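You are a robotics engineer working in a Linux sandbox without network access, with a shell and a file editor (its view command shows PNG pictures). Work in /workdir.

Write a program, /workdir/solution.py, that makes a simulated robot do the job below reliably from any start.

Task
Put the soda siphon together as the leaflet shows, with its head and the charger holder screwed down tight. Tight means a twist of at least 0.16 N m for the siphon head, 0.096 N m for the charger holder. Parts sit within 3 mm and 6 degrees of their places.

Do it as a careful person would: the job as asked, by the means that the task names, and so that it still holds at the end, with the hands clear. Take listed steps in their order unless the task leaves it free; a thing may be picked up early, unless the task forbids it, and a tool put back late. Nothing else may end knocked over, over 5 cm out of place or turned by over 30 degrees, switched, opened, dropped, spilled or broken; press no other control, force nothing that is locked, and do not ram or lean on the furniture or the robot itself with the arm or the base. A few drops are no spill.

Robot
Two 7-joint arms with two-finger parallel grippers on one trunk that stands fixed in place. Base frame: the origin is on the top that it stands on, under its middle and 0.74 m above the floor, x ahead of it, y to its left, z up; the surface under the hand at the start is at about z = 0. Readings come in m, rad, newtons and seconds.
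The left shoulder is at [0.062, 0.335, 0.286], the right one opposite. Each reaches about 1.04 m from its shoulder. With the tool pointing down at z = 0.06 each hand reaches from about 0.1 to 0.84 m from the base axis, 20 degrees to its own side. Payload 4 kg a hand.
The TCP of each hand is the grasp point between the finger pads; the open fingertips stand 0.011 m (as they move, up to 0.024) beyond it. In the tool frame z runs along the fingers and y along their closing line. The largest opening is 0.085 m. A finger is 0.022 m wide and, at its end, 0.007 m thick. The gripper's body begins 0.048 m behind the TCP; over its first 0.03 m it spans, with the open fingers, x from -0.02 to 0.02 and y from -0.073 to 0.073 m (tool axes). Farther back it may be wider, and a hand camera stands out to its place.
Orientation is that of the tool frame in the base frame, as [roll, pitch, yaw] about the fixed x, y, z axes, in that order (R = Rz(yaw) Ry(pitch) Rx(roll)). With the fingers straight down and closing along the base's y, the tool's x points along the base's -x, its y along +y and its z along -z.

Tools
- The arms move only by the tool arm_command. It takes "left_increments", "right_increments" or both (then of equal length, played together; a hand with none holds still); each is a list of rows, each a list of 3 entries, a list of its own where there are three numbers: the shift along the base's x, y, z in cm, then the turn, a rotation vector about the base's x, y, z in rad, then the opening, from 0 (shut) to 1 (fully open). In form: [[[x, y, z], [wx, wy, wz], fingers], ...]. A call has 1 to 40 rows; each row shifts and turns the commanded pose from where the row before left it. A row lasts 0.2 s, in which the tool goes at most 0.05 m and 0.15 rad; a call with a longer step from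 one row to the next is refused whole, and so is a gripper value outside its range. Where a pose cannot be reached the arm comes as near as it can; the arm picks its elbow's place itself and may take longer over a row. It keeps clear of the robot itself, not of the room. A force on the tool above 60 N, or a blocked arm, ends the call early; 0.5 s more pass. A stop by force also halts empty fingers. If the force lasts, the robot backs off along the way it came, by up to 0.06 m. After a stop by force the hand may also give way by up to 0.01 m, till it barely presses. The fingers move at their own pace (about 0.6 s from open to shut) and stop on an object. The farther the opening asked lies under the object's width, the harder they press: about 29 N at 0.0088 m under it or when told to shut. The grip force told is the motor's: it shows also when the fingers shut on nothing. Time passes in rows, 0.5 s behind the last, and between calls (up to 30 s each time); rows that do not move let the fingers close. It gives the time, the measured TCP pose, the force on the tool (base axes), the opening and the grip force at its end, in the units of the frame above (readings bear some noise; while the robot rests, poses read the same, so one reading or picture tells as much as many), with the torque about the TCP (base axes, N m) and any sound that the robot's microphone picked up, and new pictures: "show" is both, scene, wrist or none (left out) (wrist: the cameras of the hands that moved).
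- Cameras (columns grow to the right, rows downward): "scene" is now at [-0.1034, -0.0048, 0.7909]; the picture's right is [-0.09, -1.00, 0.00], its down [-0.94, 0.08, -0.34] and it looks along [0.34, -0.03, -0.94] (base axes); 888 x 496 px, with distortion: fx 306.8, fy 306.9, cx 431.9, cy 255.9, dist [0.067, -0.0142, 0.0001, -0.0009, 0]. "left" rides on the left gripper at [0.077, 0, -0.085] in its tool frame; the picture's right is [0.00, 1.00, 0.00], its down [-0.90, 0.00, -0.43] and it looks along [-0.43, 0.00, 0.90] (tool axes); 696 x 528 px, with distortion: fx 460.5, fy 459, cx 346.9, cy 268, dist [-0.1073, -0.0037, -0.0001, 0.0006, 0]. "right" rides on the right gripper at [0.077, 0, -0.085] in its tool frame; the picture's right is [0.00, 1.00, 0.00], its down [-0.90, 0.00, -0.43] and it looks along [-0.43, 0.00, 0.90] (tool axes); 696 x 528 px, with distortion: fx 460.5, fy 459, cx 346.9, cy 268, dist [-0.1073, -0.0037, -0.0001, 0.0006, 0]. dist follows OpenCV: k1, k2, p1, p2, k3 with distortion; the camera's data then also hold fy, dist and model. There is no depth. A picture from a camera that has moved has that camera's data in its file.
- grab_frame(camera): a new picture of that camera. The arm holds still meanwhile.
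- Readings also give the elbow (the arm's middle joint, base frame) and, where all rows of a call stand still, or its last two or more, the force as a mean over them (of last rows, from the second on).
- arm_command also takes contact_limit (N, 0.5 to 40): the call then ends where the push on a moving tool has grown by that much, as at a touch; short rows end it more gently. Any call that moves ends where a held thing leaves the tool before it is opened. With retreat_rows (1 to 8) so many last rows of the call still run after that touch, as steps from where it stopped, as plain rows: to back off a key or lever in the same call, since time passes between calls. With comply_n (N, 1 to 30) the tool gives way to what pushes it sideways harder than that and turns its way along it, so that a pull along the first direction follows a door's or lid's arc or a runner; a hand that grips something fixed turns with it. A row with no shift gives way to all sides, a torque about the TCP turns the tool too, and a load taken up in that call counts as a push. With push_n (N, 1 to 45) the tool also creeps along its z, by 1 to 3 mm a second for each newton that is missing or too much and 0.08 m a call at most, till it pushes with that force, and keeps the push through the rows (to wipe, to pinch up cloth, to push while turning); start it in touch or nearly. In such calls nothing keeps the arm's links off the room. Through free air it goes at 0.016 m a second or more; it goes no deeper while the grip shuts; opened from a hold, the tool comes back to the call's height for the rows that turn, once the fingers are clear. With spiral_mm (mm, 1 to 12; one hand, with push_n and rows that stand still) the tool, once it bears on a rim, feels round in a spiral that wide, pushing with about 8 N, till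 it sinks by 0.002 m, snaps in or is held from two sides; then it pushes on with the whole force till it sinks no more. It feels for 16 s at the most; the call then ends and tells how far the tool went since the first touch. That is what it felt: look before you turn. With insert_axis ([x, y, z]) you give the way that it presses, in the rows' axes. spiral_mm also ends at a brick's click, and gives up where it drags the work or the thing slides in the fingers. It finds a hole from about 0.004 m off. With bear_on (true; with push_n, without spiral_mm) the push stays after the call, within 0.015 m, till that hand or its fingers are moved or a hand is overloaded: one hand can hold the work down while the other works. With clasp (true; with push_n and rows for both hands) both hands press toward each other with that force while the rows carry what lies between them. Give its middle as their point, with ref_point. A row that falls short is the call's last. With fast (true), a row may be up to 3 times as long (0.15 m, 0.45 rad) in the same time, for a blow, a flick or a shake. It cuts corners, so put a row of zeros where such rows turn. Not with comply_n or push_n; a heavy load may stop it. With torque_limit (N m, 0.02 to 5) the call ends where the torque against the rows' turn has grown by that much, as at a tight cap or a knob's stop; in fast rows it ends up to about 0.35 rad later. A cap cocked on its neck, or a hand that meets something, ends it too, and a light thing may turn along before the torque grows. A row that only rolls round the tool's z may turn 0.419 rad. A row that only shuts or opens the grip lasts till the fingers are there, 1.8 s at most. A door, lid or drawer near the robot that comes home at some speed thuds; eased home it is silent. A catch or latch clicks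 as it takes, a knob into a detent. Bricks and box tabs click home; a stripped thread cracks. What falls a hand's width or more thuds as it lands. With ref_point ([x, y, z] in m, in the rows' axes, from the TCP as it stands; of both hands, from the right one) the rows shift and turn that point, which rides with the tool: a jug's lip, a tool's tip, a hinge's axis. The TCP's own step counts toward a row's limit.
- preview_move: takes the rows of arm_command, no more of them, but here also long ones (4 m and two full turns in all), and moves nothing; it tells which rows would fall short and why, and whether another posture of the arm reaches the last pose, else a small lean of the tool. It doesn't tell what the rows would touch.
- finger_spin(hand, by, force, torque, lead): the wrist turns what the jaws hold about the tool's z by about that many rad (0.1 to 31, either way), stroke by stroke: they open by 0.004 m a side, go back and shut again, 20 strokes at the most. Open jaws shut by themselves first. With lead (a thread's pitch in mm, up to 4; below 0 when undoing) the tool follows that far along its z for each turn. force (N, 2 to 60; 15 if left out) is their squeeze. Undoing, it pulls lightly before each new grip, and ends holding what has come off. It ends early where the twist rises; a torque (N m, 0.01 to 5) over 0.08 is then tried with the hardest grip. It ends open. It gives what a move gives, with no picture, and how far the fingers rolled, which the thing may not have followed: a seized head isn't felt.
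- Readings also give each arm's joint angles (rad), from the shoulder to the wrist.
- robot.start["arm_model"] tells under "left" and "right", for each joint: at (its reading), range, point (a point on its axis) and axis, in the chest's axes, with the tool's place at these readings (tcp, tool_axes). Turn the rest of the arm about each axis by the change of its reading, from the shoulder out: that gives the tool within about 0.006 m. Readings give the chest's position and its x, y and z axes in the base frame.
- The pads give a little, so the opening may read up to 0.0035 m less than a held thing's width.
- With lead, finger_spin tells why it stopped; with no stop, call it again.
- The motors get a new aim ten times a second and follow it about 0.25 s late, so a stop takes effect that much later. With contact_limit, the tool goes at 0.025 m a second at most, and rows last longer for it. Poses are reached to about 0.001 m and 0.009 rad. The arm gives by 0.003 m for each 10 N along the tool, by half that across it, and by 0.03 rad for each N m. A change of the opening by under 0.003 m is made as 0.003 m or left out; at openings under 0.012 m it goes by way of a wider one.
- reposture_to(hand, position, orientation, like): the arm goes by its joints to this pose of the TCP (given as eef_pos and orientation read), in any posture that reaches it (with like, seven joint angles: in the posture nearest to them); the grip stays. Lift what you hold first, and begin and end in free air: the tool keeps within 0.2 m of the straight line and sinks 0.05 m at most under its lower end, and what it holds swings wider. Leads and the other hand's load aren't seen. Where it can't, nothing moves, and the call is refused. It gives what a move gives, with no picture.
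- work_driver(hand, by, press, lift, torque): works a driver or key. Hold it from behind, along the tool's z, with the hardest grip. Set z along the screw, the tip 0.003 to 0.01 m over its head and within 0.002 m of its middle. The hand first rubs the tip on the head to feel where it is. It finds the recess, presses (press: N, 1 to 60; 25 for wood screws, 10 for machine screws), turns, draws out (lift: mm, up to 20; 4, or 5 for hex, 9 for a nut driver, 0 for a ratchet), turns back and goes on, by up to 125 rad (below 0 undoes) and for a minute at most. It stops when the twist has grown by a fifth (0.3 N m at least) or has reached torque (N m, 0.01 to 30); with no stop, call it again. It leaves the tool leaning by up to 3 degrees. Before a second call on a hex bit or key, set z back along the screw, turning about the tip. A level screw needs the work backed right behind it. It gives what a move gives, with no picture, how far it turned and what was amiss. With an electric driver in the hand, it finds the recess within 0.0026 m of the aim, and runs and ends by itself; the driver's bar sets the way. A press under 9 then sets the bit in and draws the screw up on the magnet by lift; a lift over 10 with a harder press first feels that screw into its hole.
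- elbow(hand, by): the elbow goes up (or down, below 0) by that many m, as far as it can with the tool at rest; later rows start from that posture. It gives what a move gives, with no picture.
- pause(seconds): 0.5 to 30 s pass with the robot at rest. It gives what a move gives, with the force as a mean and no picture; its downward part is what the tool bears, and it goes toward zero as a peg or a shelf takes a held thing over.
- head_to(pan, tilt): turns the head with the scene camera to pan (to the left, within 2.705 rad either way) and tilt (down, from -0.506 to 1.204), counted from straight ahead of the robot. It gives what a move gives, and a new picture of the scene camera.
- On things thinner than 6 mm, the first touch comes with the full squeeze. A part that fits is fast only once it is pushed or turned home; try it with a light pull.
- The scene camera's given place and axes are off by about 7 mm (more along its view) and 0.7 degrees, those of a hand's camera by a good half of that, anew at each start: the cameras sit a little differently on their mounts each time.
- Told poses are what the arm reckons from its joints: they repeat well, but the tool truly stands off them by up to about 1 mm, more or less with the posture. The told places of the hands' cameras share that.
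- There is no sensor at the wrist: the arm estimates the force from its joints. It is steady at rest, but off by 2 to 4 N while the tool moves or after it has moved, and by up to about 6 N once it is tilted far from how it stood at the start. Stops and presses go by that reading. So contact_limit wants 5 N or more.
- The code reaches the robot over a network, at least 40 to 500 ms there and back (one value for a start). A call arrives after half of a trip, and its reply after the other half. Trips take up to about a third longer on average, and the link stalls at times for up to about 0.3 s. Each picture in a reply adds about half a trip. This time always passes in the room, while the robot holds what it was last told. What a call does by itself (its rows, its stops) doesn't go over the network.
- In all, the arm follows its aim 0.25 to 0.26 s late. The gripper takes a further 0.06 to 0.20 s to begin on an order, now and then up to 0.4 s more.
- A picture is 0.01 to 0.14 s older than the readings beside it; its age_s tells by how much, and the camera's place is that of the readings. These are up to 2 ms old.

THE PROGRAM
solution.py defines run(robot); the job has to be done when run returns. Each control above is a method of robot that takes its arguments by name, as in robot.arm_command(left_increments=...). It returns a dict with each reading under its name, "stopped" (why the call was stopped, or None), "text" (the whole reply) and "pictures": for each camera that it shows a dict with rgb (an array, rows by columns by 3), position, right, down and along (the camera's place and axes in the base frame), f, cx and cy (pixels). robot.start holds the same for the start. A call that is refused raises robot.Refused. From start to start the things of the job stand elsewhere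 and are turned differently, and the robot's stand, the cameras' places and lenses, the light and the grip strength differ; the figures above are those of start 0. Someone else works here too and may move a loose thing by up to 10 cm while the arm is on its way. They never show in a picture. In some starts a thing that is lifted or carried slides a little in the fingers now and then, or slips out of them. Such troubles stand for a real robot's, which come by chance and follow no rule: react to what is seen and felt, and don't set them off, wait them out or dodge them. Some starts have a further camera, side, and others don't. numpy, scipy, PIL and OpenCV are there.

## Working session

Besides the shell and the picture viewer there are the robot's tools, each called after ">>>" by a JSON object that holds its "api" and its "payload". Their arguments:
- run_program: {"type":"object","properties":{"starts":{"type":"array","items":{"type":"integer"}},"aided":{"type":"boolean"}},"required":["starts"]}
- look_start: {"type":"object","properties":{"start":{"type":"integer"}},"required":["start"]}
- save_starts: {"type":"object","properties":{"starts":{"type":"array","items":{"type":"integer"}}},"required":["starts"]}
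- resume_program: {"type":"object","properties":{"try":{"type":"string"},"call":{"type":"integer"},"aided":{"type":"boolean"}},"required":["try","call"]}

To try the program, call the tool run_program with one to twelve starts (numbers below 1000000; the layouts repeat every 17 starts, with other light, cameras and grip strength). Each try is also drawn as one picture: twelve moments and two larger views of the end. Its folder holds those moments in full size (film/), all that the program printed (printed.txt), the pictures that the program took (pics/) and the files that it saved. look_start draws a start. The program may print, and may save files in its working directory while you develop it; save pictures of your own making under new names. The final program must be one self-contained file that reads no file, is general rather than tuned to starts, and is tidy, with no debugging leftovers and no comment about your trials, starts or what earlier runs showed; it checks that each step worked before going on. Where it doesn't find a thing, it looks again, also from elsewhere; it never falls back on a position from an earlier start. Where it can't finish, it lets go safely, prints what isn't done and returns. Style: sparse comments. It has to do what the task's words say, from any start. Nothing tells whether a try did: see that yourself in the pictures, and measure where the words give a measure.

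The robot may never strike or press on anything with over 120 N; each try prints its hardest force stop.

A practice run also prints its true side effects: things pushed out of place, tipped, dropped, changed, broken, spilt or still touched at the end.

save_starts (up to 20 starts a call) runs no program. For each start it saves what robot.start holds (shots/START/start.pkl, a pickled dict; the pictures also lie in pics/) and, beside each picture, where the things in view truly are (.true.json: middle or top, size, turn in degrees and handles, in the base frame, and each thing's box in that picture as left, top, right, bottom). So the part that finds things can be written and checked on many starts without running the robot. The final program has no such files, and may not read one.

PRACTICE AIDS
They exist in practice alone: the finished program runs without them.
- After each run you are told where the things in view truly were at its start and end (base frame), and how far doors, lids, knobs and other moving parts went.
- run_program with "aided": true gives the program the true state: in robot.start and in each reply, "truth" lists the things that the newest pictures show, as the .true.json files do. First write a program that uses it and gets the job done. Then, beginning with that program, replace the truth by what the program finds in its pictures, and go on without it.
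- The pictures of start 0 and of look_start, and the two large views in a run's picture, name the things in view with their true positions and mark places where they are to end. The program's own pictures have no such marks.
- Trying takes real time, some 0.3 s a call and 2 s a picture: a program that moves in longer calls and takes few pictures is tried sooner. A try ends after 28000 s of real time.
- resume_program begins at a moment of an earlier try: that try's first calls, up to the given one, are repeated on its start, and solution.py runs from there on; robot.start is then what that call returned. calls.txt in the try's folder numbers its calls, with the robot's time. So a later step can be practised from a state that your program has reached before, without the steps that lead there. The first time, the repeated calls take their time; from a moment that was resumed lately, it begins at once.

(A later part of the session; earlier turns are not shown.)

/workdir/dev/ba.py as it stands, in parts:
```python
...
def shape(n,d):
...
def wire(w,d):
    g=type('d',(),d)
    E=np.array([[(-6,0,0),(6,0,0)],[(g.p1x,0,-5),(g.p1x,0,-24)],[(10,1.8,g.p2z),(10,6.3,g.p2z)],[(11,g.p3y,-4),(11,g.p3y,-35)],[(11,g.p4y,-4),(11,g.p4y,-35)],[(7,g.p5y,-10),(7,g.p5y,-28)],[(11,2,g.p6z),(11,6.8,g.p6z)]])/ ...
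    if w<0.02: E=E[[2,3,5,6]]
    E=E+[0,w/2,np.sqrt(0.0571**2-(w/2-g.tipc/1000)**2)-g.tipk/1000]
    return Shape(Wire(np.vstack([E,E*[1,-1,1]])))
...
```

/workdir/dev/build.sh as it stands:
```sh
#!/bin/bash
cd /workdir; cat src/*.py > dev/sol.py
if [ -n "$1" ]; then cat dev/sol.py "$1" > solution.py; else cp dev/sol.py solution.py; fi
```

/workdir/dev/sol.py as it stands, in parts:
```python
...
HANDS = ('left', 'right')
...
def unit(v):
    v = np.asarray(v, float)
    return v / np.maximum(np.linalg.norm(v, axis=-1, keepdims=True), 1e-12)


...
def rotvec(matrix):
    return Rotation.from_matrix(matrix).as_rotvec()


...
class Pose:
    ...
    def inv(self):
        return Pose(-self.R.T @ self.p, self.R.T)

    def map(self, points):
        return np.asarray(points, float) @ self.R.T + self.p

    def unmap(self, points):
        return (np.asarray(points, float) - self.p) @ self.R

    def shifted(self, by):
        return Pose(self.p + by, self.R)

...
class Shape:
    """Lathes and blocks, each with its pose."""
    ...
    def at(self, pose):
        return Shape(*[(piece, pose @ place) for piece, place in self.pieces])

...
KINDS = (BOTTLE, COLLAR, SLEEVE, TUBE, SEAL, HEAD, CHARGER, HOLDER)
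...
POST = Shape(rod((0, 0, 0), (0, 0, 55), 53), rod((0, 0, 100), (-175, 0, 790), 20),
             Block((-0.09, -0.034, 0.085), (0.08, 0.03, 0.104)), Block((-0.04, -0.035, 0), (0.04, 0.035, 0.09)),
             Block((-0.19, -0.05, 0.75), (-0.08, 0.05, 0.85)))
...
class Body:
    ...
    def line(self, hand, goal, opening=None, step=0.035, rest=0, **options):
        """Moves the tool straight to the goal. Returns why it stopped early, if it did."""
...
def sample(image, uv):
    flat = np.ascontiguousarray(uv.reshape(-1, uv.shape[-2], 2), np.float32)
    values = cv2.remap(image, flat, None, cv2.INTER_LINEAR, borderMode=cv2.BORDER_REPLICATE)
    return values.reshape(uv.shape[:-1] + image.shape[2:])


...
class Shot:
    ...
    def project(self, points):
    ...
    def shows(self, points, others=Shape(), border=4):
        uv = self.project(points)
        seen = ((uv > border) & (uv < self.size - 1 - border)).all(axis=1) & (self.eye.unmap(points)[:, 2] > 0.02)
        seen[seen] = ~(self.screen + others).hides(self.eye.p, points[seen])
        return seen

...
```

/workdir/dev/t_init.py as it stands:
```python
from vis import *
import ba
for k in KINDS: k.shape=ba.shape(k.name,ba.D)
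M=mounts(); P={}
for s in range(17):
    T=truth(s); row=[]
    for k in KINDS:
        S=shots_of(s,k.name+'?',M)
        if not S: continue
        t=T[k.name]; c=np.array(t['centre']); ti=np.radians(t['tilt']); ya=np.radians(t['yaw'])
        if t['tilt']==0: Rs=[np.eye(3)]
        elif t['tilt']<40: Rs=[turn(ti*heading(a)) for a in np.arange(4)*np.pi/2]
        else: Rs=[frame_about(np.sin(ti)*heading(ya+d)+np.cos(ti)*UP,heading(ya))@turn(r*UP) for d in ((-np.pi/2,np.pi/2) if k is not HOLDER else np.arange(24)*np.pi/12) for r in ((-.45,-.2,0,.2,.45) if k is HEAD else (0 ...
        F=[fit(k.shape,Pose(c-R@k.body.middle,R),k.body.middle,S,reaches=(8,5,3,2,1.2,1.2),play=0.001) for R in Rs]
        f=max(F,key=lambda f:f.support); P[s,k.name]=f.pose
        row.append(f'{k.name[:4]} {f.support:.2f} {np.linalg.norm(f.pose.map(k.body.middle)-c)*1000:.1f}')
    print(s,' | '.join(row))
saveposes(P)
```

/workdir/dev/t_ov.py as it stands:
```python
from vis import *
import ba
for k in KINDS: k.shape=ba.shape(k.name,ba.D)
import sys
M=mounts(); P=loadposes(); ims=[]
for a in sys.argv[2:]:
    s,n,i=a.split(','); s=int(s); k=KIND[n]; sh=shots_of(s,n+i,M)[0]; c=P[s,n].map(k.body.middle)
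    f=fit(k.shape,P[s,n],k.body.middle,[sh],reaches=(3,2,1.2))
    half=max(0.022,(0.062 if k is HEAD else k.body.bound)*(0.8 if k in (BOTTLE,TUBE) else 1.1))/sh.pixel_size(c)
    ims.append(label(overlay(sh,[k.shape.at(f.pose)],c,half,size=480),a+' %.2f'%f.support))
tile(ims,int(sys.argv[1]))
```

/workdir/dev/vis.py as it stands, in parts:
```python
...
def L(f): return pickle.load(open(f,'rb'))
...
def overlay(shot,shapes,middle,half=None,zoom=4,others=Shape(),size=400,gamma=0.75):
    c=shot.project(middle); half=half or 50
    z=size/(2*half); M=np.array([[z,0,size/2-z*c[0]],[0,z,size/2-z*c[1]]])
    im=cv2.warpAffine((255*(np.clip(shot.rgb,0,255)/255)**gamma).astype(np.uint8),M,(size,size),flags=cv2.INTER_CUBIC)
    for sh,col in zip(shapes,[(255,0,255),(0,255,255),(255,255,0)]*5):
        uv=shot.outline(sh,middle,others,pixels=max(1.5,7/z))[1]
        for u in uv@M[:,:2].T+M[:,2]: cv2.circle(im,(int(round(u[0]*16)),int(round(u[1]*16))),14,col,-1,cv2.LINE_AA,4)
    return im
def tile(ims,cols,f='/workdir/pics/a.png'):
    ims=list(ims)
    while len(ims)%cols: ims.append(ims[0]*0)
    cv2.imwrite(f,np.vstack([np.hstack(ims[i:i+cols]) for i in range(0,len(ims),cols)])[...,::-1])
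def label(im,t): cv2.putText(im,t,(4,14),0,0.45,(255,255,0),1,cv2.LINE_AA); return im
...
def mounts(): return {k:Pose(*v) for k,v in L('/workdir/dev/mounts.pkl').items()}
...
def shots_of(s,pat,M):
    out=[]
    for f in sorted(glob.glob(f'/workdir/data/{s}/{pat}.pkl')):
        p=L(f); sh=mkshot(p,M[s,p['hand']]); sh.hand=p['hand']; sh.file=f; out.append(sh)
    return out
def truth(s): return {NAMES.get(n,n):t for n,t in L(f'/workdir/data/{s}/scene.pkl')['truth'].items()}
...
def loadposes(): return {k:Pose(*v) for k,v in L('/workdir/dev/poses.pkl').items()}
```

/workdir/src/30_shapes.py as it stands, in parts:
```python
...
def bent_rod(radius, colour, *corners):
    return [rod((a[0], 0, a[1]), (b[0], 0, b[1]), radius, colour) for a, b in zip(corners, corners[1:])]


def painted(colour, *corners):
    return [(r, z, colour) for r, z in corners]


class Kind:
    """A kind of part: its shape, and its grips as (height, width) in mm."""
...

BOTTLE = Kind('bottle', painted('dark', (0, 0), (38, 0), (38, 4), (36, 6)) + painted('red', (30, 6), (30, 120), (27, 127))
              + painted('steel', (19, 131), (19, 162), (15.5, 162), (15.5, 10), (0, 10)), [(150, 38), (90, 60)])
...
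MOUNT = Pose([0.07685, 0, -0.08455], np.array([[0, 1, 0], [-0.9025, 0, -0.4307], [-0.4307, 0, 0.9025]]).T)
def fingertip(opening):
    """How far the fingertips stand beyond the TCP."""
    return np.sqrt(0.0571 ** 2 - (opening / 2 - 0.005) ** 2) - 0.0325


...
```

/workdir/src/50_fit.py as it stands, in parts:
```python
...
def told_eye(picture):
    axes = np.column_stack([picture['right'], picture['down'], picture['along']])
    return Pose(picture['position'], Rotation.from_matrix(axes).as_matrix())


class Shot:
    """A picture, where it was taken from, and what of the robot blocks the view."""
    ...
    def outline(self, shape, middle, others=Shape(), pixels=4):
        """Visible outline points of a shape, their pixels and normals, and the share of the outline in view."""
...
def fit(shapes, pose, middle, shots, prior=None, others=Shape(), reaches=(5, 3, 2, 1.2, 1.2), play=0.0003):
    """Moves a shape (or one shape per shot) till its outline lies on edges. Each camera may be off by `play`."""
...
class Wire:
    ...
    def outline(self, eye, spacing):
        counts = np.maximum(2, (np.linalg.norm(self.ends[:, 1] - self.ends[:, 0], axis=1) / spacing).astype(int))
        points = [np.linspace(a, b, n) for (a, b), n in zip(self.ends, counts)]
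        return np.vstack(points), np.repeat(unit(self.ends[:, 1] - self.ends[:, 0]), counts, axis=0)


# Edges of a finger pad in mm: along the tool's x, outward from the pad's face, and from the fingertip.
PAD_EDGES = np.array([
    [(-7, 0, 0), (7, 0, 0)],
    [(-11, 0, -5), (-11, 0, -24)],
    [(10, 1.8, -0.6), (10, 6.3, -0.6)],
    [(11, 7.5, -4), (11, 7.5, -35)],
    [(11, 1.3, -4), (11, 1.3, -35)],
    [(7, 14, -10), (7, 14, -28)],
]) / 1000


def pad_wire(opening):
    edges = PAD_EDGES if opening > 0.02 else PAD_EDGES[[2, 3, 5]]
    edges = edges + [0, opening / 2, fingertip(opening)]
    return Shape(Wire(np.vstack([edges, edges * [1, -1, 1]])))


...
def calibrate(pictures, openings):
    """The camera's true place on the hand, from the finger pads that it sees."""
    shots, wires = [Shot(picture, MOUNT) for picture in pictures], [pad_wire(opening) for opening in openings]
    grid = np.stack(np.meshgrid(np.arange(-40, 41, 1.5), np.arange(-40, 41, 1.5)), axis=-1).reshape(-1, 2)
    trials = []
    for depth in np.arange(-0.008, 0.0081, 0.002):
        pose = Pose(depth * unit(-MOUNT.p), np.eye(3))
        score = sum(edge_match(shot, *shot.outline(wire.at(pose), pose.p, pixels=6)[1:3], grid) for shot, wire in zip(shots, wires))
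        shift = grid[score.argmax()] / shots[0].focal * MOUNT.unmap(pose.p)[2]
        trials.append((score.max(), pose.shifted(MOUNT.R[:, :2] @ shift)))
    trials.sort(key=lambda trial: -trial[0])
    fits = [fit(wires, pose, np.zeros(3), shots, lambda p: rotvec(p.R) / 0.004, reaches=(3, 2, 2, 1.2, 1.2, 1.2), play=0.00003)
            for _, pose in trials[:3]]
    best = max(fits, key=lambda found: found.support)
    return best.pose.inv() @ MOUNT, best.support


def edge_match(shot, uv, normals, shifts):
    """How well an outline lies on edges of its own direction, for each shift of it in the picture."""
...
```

View /workdir/pics/a.png

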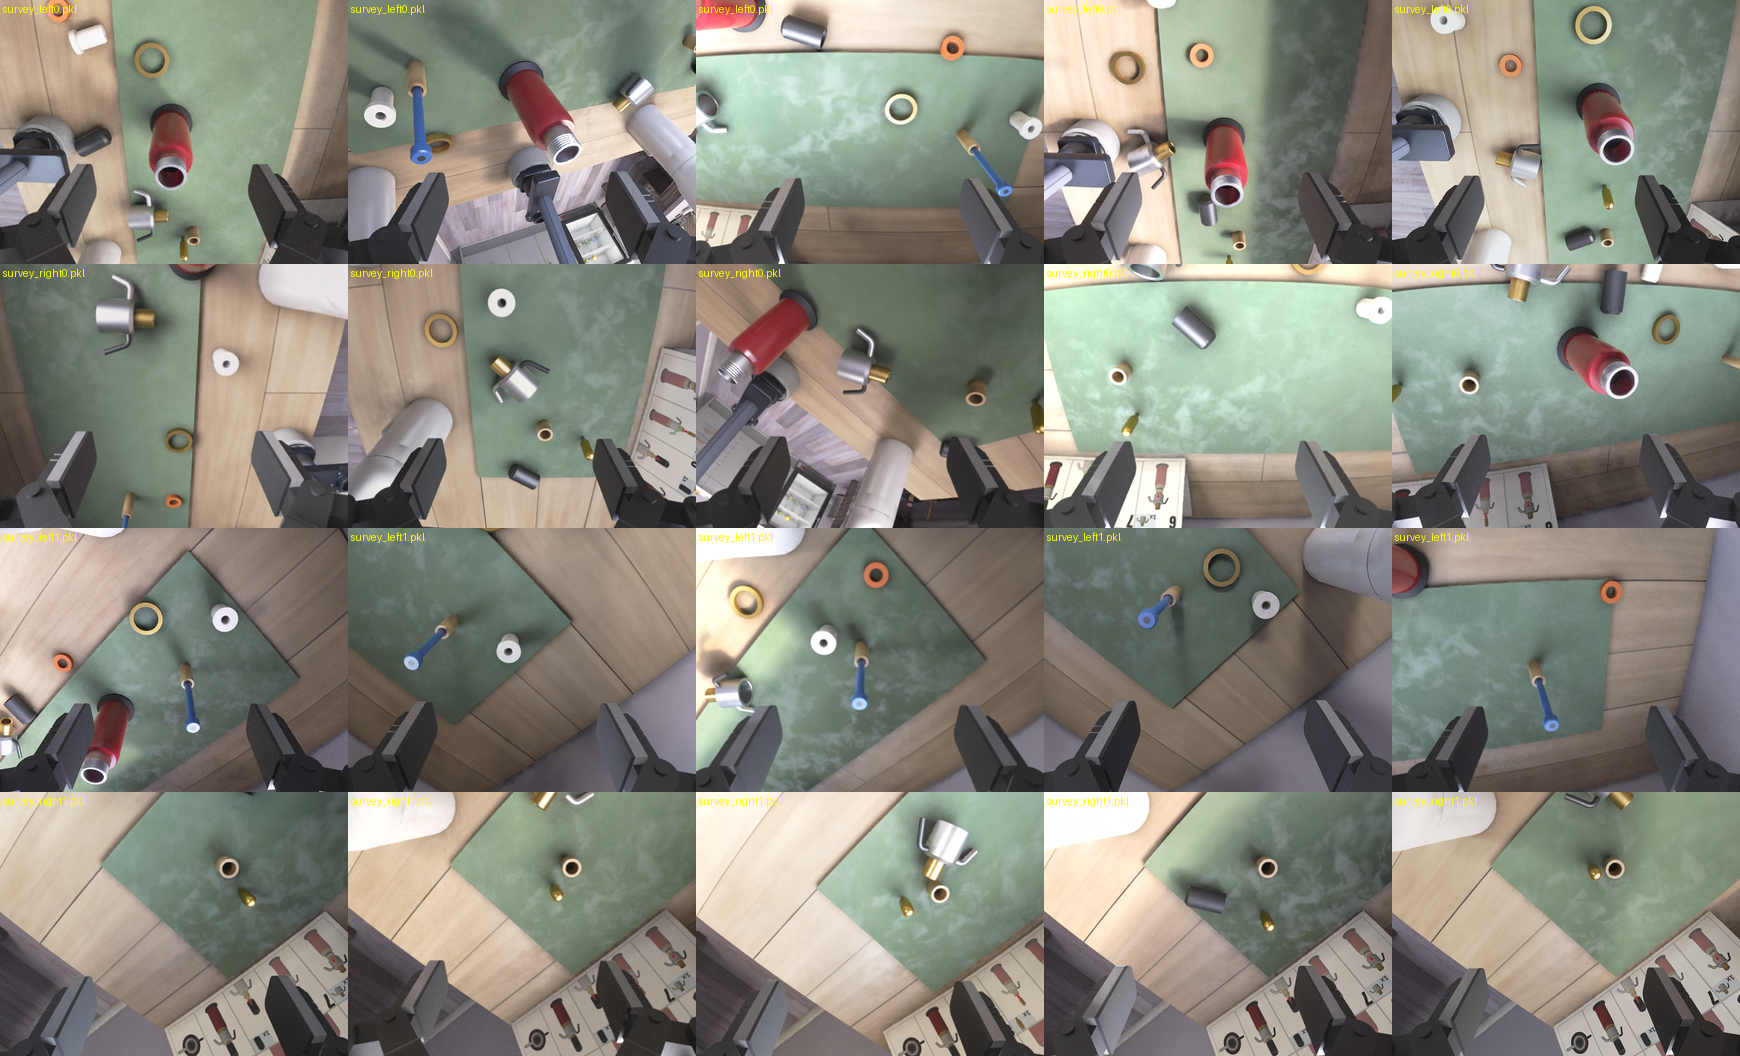

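```bash
cd /workdir && python3 - <<'EOF'
import re
s=open('src/30_shapes.py').read()
a=s.index("BOTTLE = Kind("); b=s.index("KINDS = ")
new='''BOTTLE = Kind('bottle', painted('dark', (0, 0), (38, 0), (38, 4.7)) + painted('red', (30, 12), (29.9, 122), (27, 130))
              + painted('steel', (19.35, 130), (19.35, 162), (15, 162), (15, 10), (0, 10)), [(150, 38.7), (90, 60)])
COLLAR = Kind('collar', painted('brass', (20.2, 0), (27, 0), (27, 11), (20.2, 11)), [(5.5, 54)])
SLEEVE = Kind('sleeve', painted('white', (5.85, 0), (12.3, 0), (14.4, 3.9), (14.4, 42), (18.6, 42), (18.6, 50), (5.85, 50)), [(46, 37.2)])
TUBE = Kind('tube', painted('blue', (0, 0), (4, 0), (5.1, 3), (5.1, 154), (9, 154), (9, 162), (7.9, 164), (0, 164)), [(159, 18)])
SEAL = Kind('seal', painted('orange', (9.85, 0), (18.1, 0), (18.1, 10), (9.85, 10)), [(5, 36.2)])
HEAD = Kind('head', painted('steel', (20.7, 0), (26.1, 0), (26.1, 45.5), (20.9, 50.4))
            + painted('brass', (13.4, 50.4), (13.4, 78), (9.5, 78), (9.5, 52), (0, 52)) + painted('steel', (0, 42), (20.7, 42)), [(66, 26.8)],
            bent_rod(4.6, 'steel', (24, 41.3), (42.5, 41.3), (49.5, 37.6), (59.3, 16))
            + bent_rod(3.9, 'dark', (-23, 43.3), (-37, 43.3), (-42.2, 39.4), (-54.2, 8.6)))
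CHARGER = Kind('charger', painted('brass', (0, 0), (4.35, 0), (4.35, 8.4), (8.85, 19.7), (8.85, 56.5), (8, 60.1), (4.6, 64), (0, 65)), [(48, 17.7)])
HOLDER = Kind('holder', painted('dark', (14.4, 0), (17.6, 0), (17.6, 57.1), (12.8, 62), (0, 62), (0, 58), (14.4, 58)), [(42, 35.2)])
'''
s=s[:a]+new+s[b:]
s=s.replace("np.sqrt(0.0571 ** 2 - (opening / 2 - 0.005) ** 2) - 0.0325","np.sqrt(0.0571 ** 2 - (opening / 2 - 0.0059) ** 2) - 0.0329")
open('src/30_shapes.py','w').write(s)
s=open('src/50_fit.py').read()
a=s.index("PAD_EDGES = "); b=s.index("def pad_wire")
s=s[:a]+'''PAD_EDGES = np.array([
    [(-6, 0, 0), (6, 0, 0)],
    [(-11, 0, -5), (-11, 0, -24)],
    [(10, 1.8, -1.95), (10, 6.3, -1.95)],
    [(11, 6.6, -4), (11, 6.6, -35)],
    [(11, 1.5, -4), (11, 1.5, -35)],
    [(7, 13.5, -10), (7, 13.5, -28)],
    [(11, 2, -37.5), (11, 6.8, -37.5)],
]) / 1000


'''+s[b:]
s=s.replace("PAD_EDGES[[2, 3, 5]]","PAD_EDGES[[2, 3, 5, 6]]")
open('src/50_fit.py','w').write(s)
EOF
dev/build.sh dev/e.py; cd dev; cp mounts.pkl mounts_ba.pkl; cat > t_cal.py <<'EOF'
from vis import *
M={}; ims=[]; B={k:Pose(*v) for k,v in L('mounts_ba.pkl').items()}; E=[]
for s in range(17):
    st=L(f'../shots/{s}/start.pkl')
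    for h in HANDS:
        tm=Pose(st[h+'_eef_pos'],Rotation.from_euler('xyz',st[h+'_orientation']).as_matrix()).inv()@told_eye(st['pictures'][h])
        P=[L(f'../data/{s}/finger_{h}{w}.pkl') for w in (85,40,0)]; W=[p['read'][h+'_opening'] for p in P]
        m,sup=calibrate(P,W); M[s,h]=m
        e=np.r_[(m.p-B[s,h].p)*1000,np.degrees(rotvec(m.R@B[s,h].R.T))]
        if s not in(9,13): E.append(e)
        print(s,h[0],'told',(tm.p-MOUNT.p)*1000,'cal',(m.p-MOUNT.p)*1000,np.degrees(rotvec(m.R@MOUNT.R.T)),round(sup,2),'vs BA',e)
        if s in (9,13) and h=='left':
            for p,w in zip(P,W): ims.append(overlay(Shot(p,m),[pad_wire(w)],np.array([0,-w/2-0.005,0.003]),70,size=500))
tile(ims,3); pickle.dump({k:(v.p,v.R) for k,v in M.items()},open('mounts.pkl','wb'))
print(np.mean(E,0),np.std(E,0))
EOF
python3 t_cal.py
```

```text
0 l told [-0.15  0.4  -0.05] cal [-1.45  0.15 -6.65] [-0.18 -0.17 -0.16] 0.73 vs BA [ 0.11  0.16  0.07  0.06 -0.09  0.04]
0 r told [-0.12 -0.19 -0.1 ] cal [ 1.74 -0.39 -1.27] [-0.25  0.09  0.1 ] 0.72 vs BA [ 0.08  0.02  0.09  0.02 -0.08 -0.  ]
1 l told [ 0.21  0.04 -0.06] cal [-0.96 -2.75 -1.04] [-0.09  0.17  0.27] 0.73 vs BA [ 0.02 -0.08  0.04 -0.03 -0.03 -0.03]
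1 r told [ 0.05 -0.03  0.05] cal [-5.74  0.76  7.43] [-0.03  0.24 -0.1 ] 0.72 vs BA [ 0.02  0.03 -0.    0.02 -0.03  0.01]
2 l told [ 0.45  0.42 -0.15] cal [ 3.71 -6.53 -1.43] [ 0.32 -0.04 -0.21] 0.66 vs BA [ 0.15 -0.03  0.18 -0.03 -0.13  0.01]
2 r told [-0.42 -0.09 -0.  ] cal [ 4.12 -0.67  7.03] [-0.24 -0.2  -0.39] 0.66 vs BA [-0.04  0.13 -0.03  0.04  0.01  0.05]
3 l told [ 0.58 -0.6   0.19] cal [-0.46 -1.55 -1.76] [-0.06  0.17 -0.05] 0.69 vs BA [ 0.13  0.01  0.12 -0.   -0.11  0.01]
3 r told [-0.02 -0.03 -0.  ] cal [-2.21 -1.44 -0.3 ] [-0.05  0.09  0.19] 0.64 vs BA [-0.01  0.01 -0.01  0.01 -0.    0.  ]
4 l told [-0.35 -0.66  0.15] cal [ 3.63  4.29 -4.42] [0.08 0.1  0.34] 0.74 vs BA [-0.02 -0.1   0.01 -0.03  0.   -0.04]
4 r told [ 0.42 -0.21  0.1 ] cal [-3.57 -1.24  1.85] [-0.12  0.33  0.26] 0.71 vs BA [ 0.08  0.09  0.08  0.05 -0.08  0.01]
5 l told [ 0.34  0.31 -0.17] cal [ 2.02  0.27 -1.32] [-0.27  0.   -0.21] 0.66 vs BA [ 0.24  0.04  0.21  0.01 -0.19  0.01]
5 r told [-0.05 -0.08 -0.05] cal [-2.14 -1.51 -3.31] [-0.57  0.01 -0.16] 0.68 vs BA [-0.05  0.08  0.    0.03  0.02  0.02]
6 l told [-0.45  0.14  0.05] cal [ 0.26 -2.86 -5.6 ] [ 0.18 -0.21 -0.05] 0.72 vs BA [-0.12 -0.05 -0.09 -0.02  0.07 -0.01]
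6 r told [-0.15 -0.37 -0.25] cal [ 5.2   1.22 -7.83] [ 0.07  0.21 -0.11] 0.73 vs BA [ 3.74 -0.1  -4.36  0.31  0.14 -1.71]
7 l told [-0.32  0.21 -0.2 ] cal [-3.78  2.65  1.47] [-0.13 -0.18 -0.01] 0.68 vs BA [-0.1  -0.07 -0.08 -0.02  0.06 -0.02]
7 r told [ 0.25 -0.59  0.05] cal [-0.69  1.01 -1.36] [0.09 0.23 0.09] 0.7 vs BA [ 0.22 -0.03  0.23 -0.01 -0.18 -0.01]
8 l told [ 0.25  0.42 -0.05] cal [ 0.66  4.2  -5.94] [ 0.13 -0.25  0.06] 0.74 vs BA [-0.07 -0.09 -0.07 -0.04  0.03 -0.02]
8 r told [-0.15  0.18  0.25] cal [0.1  1.17 2.15] [-0.08  0.04  0.08] 0.7 vs BA [-0.08 -0.03 -0.07 -0.    0.05 -0.02]
9 l told [-0.35 -0.47  0.05] cal [-2.15 -3.85 -1.05] [0.24 0.18 0.17] 0.69 vs BA [ 3.63 -2.15 -6.45  0.03  0.1   0.26]
9 r told [ 0.42 -0.49  0.  ] cal [ 2.1   1.14 -6.52] [0.13 0.02 0.21] 0.67 vs BA [-1.38  0.42  0.16  0.09  0.07  0.17]
10 l told [-0.43 -0.03 -0.23] cal [ 2.61  1.35 -2.77] [-0.23  0.06 -0.07] 0.73 vs BA [ 0.12  0.12  0.15  0.04 -0.1   0.04]
10 r told [ 0.15 -0.12  0.05] cal [ 0.53 -1.03  2.77] [-0.06  0.03 -0.08] 0.66 vs BA [ 0.01  0.01  0.01  0.01 -0.02 -0.  ]
11 l told [0.05 0.23 0.15] cal [-0.46  2.8   0.91] [ 0.18 -0.04 -0.25] 0.65 vs BA [ 0.11  0.02  0.1  -0.   -0.11  0.02]
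11 r told [-0.42 -0.19 -0.2 ] cal [-2.83 -0.53 -4.84] [-0.65  0.26  0.34] 0.64 vs BA [ 0.14  0.02  0.12  0.03 -0.11 -0.01]
12 l told [-0.35  0.13 -0.05] cal [-4.89  0.27  5.01] [-0.17 -0.18 -0.08] 0.46 vs BA [-0.18  0.29 -4.9   0.18  0.13  0.04]
12 r told [ 0.05  0.03 -0.15] cal [-0.35  1.81  0.  ] [ 0.1  -0.03  0.12] 0.68 vs BA [ 0.15 -0.12  0.12 -0.04 -0.13 -0.04]
13 l told [-0.48  0.24  0.  ] cal [-3.03 -2.82  4.19] [-0.24 -0.39 -0.06] 0.7 vs BA [-0.09 -1.53  0.96 -0.5  -0.53 -0.31]
13 r told [-0.02 -0.26 -0.1 ] cal [ 2.25 -3.52 -0.64] [-0.37 -0.28  0.14] 0.68 vs BA [ 4.33 -2.18 -7.42 -0.12 -0.27  0.32]
14 l told [0.65 0.03 0.05] cal [ 1.21 -0.29  0.71] [-0.04  0.25  0.17] 0.67 vs BA [-0.06 -0.04 -0.02 -0.01  0.03 -0.02]
14 r told [-0.08 -0.03  0.2 ] cal [-3.91 -1.38  1.31] [-0.43 -0.02  0.31] 0.69 vs BA [ 0.02 -0.01  0.02  0.01 -0.03 -0.01]
15 l told [ 0.22 -0.59  0.3 ] cal [-2.25 -2.56 -3.21] [-0.38  0.05 -0.27] 0.66 vs BA [ 0.19  0.16  0.16  0.07 -0.15  0.04]
15 r told [0.25 0.19 0.25] cal [-0.74 -3.52  8.69] [0.03 0.03 0.13] 0.68 vs BA [ 0.04 -0.05  0.05 -0.01 -0.05 -0.02]
16 l told [-0.45 -0.19  0.05] cal [-5.33 -0.04  6.41] [ 0.27  0.06 -0.3 ] 0.71 vs BA [ 0.11 -0.04  0.1  -0.03 -0.11  0.  ]
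16 r told [0.05 0.09 0.25] cal [ 1.88 -0.06 -8.49] [ 0.12  0.15 -0.04] 0.65 vs BA [ 0.17 -0.02  0.12 -0.01 -0.13 -0.  ]
[ 0.17  0.01 -0.26  0.02 -0.04 -0.06] [0.67 0.09 1.17 0.07 0.08 0.31]
```

```bash
cd /workdir && python3 - <<'EOF'
s=open('src/50_fit.py').read()
a=s.index("    trials = []\n    for depth"); b=s.index("    best = max(fits")
s=s[:a]+'''    fits = []
    for depth in np.arange(-0.0135, 0.014, 0.0015):
        pose = Pose(depth * unit(-MOUNT.p), np.eye(3))
        score = sum(edge_match(shot, *shot.outline(wire.at(pose), pose.p, pixels=6)[1:3], grid) for shot, wire in zip(shots, wires))
        shift = grid[score.argmax()] / shots[0].focal * MOUNT.unmap(pose.p)[2]
        fits.append(fit(wires, pose.shifted(MOUNT.R[:, :2] @ shift), np.zeros(3), shots, lambda p: rotvec(p.R) / 0.004,
                        reaches=(3, 2, 2, 1.2, 1.2, 1.2), play=0.00003))
'''+s[b:]
open('src/50_fit.py','w').write(s)
EOF
dev/build.sh dev/e.py; cd dev; time python3 t_cal.py | awk '{print}' | sed -e 's/told.*cal/cal/' | grep -E "^(6|9|12|13) |^\["
```

```text
6 l cal [ 0.26 -2.86 -5.6 ] [ 0.18 -0.21 -0.05] 0.72 vs BA [-0.12 -0.05 -0.09 -0.02  0.06 -0.01]
6 r cal [ 5.2   1.22 -7.83] [ 0.07  0.21 -0.11] 0.73 vs BA [ 3.73 -0.1  -4.36  0.31  0.15 -1.71]
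9 l cal [-2.15 -3.85 -1.05] [0.24 0.18 0.17] 0.69 vs BA [ 3.63 -2.15 -6.45  0.03  0.1   0.26]
9 r cal [ 2.1   1.13 -6.53] [0.13 0.02 0.21] 0.67 vs BA [-1.38  0.41  0.15  0.09  0.07  0.17]
12 l cal [-4.83  0.11  9.81] [-0.3  -0.24 -0.07] 0.65 vs BA [-0.12  0.13 -0.09  0.05  0.07  0.05]
12 r cal [-0.35  1.81 -0.  ] [ 0.1  -0.03  0.12] 0.68 vs BA [ 0.15 -0.13  0.12 -0.04 -0.13 -0.04]
13 l cal [-3.03 -2.82  4.19] [-0.24 -0.4  -0.06] 0.7 vs BA [-0.09 -1.53  0.97 -0.5  -0.54 -0.31]
13 r cal [ 2.25 -3.52 -0.64] [-0.37 -0.28  0.14] 0.68 vs BA [ 4.33 -2.18 -7.42 -0.12 -0.27  0.32]
[ 0.17  0.   -0.09  0.01 -0.04 -0.06] [0.67 0.08 0.8  0.06 0.08 0.31]
real	0m35.163s
user	0m35.454s
sys	0m1.191s
```

```bash
cd /workdir && sed -i 's/np.arange(-0.0135, 0.014, 0.0015)/np.arange(-0.016, 0.0161, 0.0016)/' src/50_fit.py && dev/build.sh dev/e.py; cd dev; sed -i '/^import ba$/d;/ba.shape/d' t_init.py t_ov.py; time python3 t_init.py; cat > t_col.py <<'EOF'
from vis import *
import matplotlib
EOF
python3 t_col.py
```

```text
0 bott 0.72 1.3 | coll 0.78 0.9 | slee 0.68 0.5 | tube 0.72 1.1 | seal 0.82 1.2 | head 0.65 4.1 | char 0.79 0.5 | hold 0.61 2.1
1 bott 0.73 1.2 | coll 0.80 0.8 | slee 0.78 0.8 | tube 0.72 0.5 | seal 0.79 0.6 | head 0.65 3.2 | char 0.79 0.9 | hold 0.63 2.5
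2 bott 0.73 1.2 | coll 0.79 0.6 | slee 0.71 0.6 | tube 0.76 0.6 | seal 0.71 1.7 | head 0.65 3.4 | char 0.78 0.5 | hold 0.75 3.6
3 bott 0.74 0.9 | coll 0.70 1.5 | slee 0.62 1.0 | tube 0.78 1.0 | seal 0.81 0.8 | head 0.72 4.2 | char 0.75 0.5 | hold 0.66 1.6
4 bott 0.76 1.4 | coll 0.81 0.9 | slee 0.62 0.9 | tube 0.74 1.6 | seal 0.79 1.7 | head 0.59 2.0 | char 0.69 1.5 | hold 0.68 1.3
5 bott 0.72 1.1 | coll 0.73 1.3 | slee 0.60 1.6 | tube 0.76 0.8 | seal 0.82 1.3 | head 0.61 4.7 | char 0.74 0.9 | hold 0.66 1.4
6 bott 0.71 1.2 | coll 0.69 0.8 | slee 0.72 0.7 | tube 0.72 0.8 | seal 0.80 1.2 | head 0.61 3.2 | char 0.77 0.8 | hold 0.73 1.7
7 bott 0.68 0.9 | coll 0.72 0.6 | slee 0.74 0.5 | tube 0.68 1.0 | seal 0.81 1.0 | head 0.60 4.2 | char 0.72 1.3 | hold 0.74 1.1
8 bott 0.73 1.2 | coll 0.68 0.6 | slee 0.75 0.5 | tube 0.75 0.4 | seal 0.80 0.8 | head 0.65 3.2 | char 0.82 0.5 | hold 0.68 1.5
9 bott 0.73 1.5 | coll 0.79 1.0 | slee 0.63 0.8 | tube 0.73 1.2 | seal 0.83 1.6 | head 0.61 3.7 | char 0.77 0.7 | hold 0.67 2.1
10 bott 0.77 1.5 | coll 0.79 0.9 | slee 0.77 0.8 | tube 0.76 0.7 | seal 0.84 1.6 | head 0.72 4.6 | char 0.81 0.7 | hold 0.76 1.7
11 bott 0.75 1.5 | coll 0.72 0.6 | slee 0.74 1.1 | tube 0.74 0.4 | seal 0.84 0.9 | head 0.59 2.5 | char 0.73 0.7 | hold 0.76 1.8
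12 bott 0.69 1.6 | coll 0.62 0.3 | slee 0.78 0.4 | tube 0.76 0.7 | seal 0.82 0.7 | head 0.59 3.3 | char 0.70 0.3 | hold 0.67 1.8
13 coll 0.78 0.7 | slee 0.82 0.7 | tube 0.72 0.6 | seal 0.85 1.1 | head 0.63 3.3 | char 0.74 0.4 | hold 0.67 1.3
14 bott 0.66 1.2 | coll 0.76 1.0 | slee 0.66 0.6 | tube 0.73 0.9 | seal 0.82 1.4 | head 0.57 1.9 | char 0.68 0.4
15 bott 0.74 1.5 | coll 0.78 1.0 | slee 0.72 0.4 | tube 0.76 1.3 | seal 0.82 1.0 | head 0.58 3.2 | char 0.69 1.0 | hold 0.59 1.6
16 bott 0.73 1.7 | coll 0.78 1.4 | slee 0.60 1.7 | tube 0.70 1.4 | seal 0.80 0.3 | head 0.60 4.3 | char 0.73 1.1 | hold 0.71 1.7
real	0m17.630s
user	0m17.621s
sys	0m0.192s
Traceback (most recent call last):
  File "/workdir/dev/t_col.py", line 2, in <module>
    import matplotlib
ModuleNotFoundError: No module named 'matplotlib'
```

```bash
cd /workdir/dev && cat > t_col.py <<'EOF'
from vis import *
M=mounts(); P=loadposes(); C={}
rng=np.random.default_rng(0)
for s in range(17):
    T=truth(s); bc=np.array(T['green work board']['centre'])
    allsh=Shape()
    for k in KINDS:
        if (s,k.name) in P: allsh=allsh+k.shape.at(P[s,k.name])
    for sh in shots_of(s,'[bchst]*[01]',M):
        for k in KINDS:
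            if (s,k.name) not in P: continue
            p=P[s,k.name]; X=p.map(k.skin[0]); n=k.skin[1]@p.R.T
            ok=(unit(sh.eye.p-X)*n).sum(1)>0.35; ok[ok]=sh.shows(X[ok],allsh+POST)
            if ok.sum()<5: continue
            v=sample(sh.rgb,sh.project(X[ok]))
            for c in set(k.skin[2][ok]):
                w=v[k.skin[2][ok]==c]; C.setdefault(c if c!='brass' else 'brass_'+k.name,[]).append(w[rng.choice(len(w),20)])
        for nm,X in (('board',np.c_[bc[:2]+rng.uniform(-1,1,(200,2))*[.14,.38],np.full(200,.009)]),('wood',np.c_[rng.uniform(0.08,bc[0]-.18,200),rng.uniform(-.25,.25,200),np.zeros(200)])):
            ok=sh.shows(X,allsh+POST)
            if ok.sum()>3: w=sample(sh.rgb,sh.project(X[ok])); C.setdefault(nm,[]).append(w[rng.choice(len(w),20)])
C={k:np.vstack(v) for k,v in C.items()}; pickle.dump(C,open('col.pkl','wb'))
ims=[]
for k,v in C.items():
    im=np.full((400,400,3),90,np.uint8)
    hsv=cv2.cvtColor((v/255).astype(np.float32)[None],cv2.COLOR_RGB2HSV)[0]
    for r in (0.1,0.2,0.4,0.6,0.8): cv2.circle(im,(200,200),int(r*200),(60,60,60),1)
    for a in range(0,360,30): cv2.line(im,(200,200),(int(200+200*np.cos(np.radians(a))),int(200-200*np.sin(np.radians(a)))),(60,60,60),1)
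    for (h,s_,vv),c in zip(hsv,v): cv2.circle(im,(int(200+200*s_*np.cos(np.radians(h))),int(200-200*s_*np.sin(np.radians(h)))),1,tuple(map(float,c)),-1)
    ims.append(label(im,k)); hh=(hsv[:,0]+60)%360-60
    print(f'{k:14}','h',np.percentile(hh,[3,15,50,85,97]).round(),'s',np.percentile(hsv[:,1],[3,15,50,85,97]),'v',np.percentile(hsv[:,2],[3,15,50,85,97]))
tile(ims,4)
EOF
python3 t_col.py
```

```text
dark           h [-46.   7. 217. 255. 287.] s [0.02 0.04 0.08 0.15 0.23] v [0.14 0.18 0.3  0.45 0.69]
steel          h [-41.  -8. 150. 245. 282.] s [0.   0.03 0.09 0.25 0.53] v [0.11 0.3  0.57 0.87 1.  ]
red            h [-15.  -8.  -2.   6.  11.] s [0.24 0.44 0.57 0.65 0.7 ] v [0.26 0.35 0.49 0.73 0.91]
brass_collar   h [31. 35. 40. 55. 73.] s [0.03 0.34 0.46 0.54 0.64] v [0.21 0.33 0.55 0.82 1.  ]
brass_head     h [30. 34. 38. 48. 63.] s [0.03 0.31 0.46 0.54 0.61] v [0.23 0.37 0.54 0.82 1.  ]
brass_charger  h [38. 41. 49. 60. 75.] s [0.13 0.38 0.57 0.64 0.68] v [0.24 0.31 0.45 0.7  0.98]
board          h [ 88.  99. 129. 153. 167.] s [0.09 0.12 0.14 0.16 0.23] v [0.31 0.39 0.54 0.68 0.8 ]
wood           h [20. 25. 29. 34. 64.] s [0.08 0.14 0.21 0.27 0.31] v [0.42 0.59 0.76 0.89 0.99]
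white          h [-25.  16.  59. 229. 272.] s [0.   0.   0.03 0.08 0.15] v [0.34 0.6  0.9  1.   1.  ]
orange         h [15. 18. 20. 24. 27.] s [0.43 0.52 0.6  0.66 0.71] v [0.3  0.52 0.8  0.95 1.  ]
blue           h [ 32.  36. 217. 220. 235.] s [0.11 0.31 0.46 0.58 0.63] v [0.26 0.36 0.53 0.85 0.97]
```

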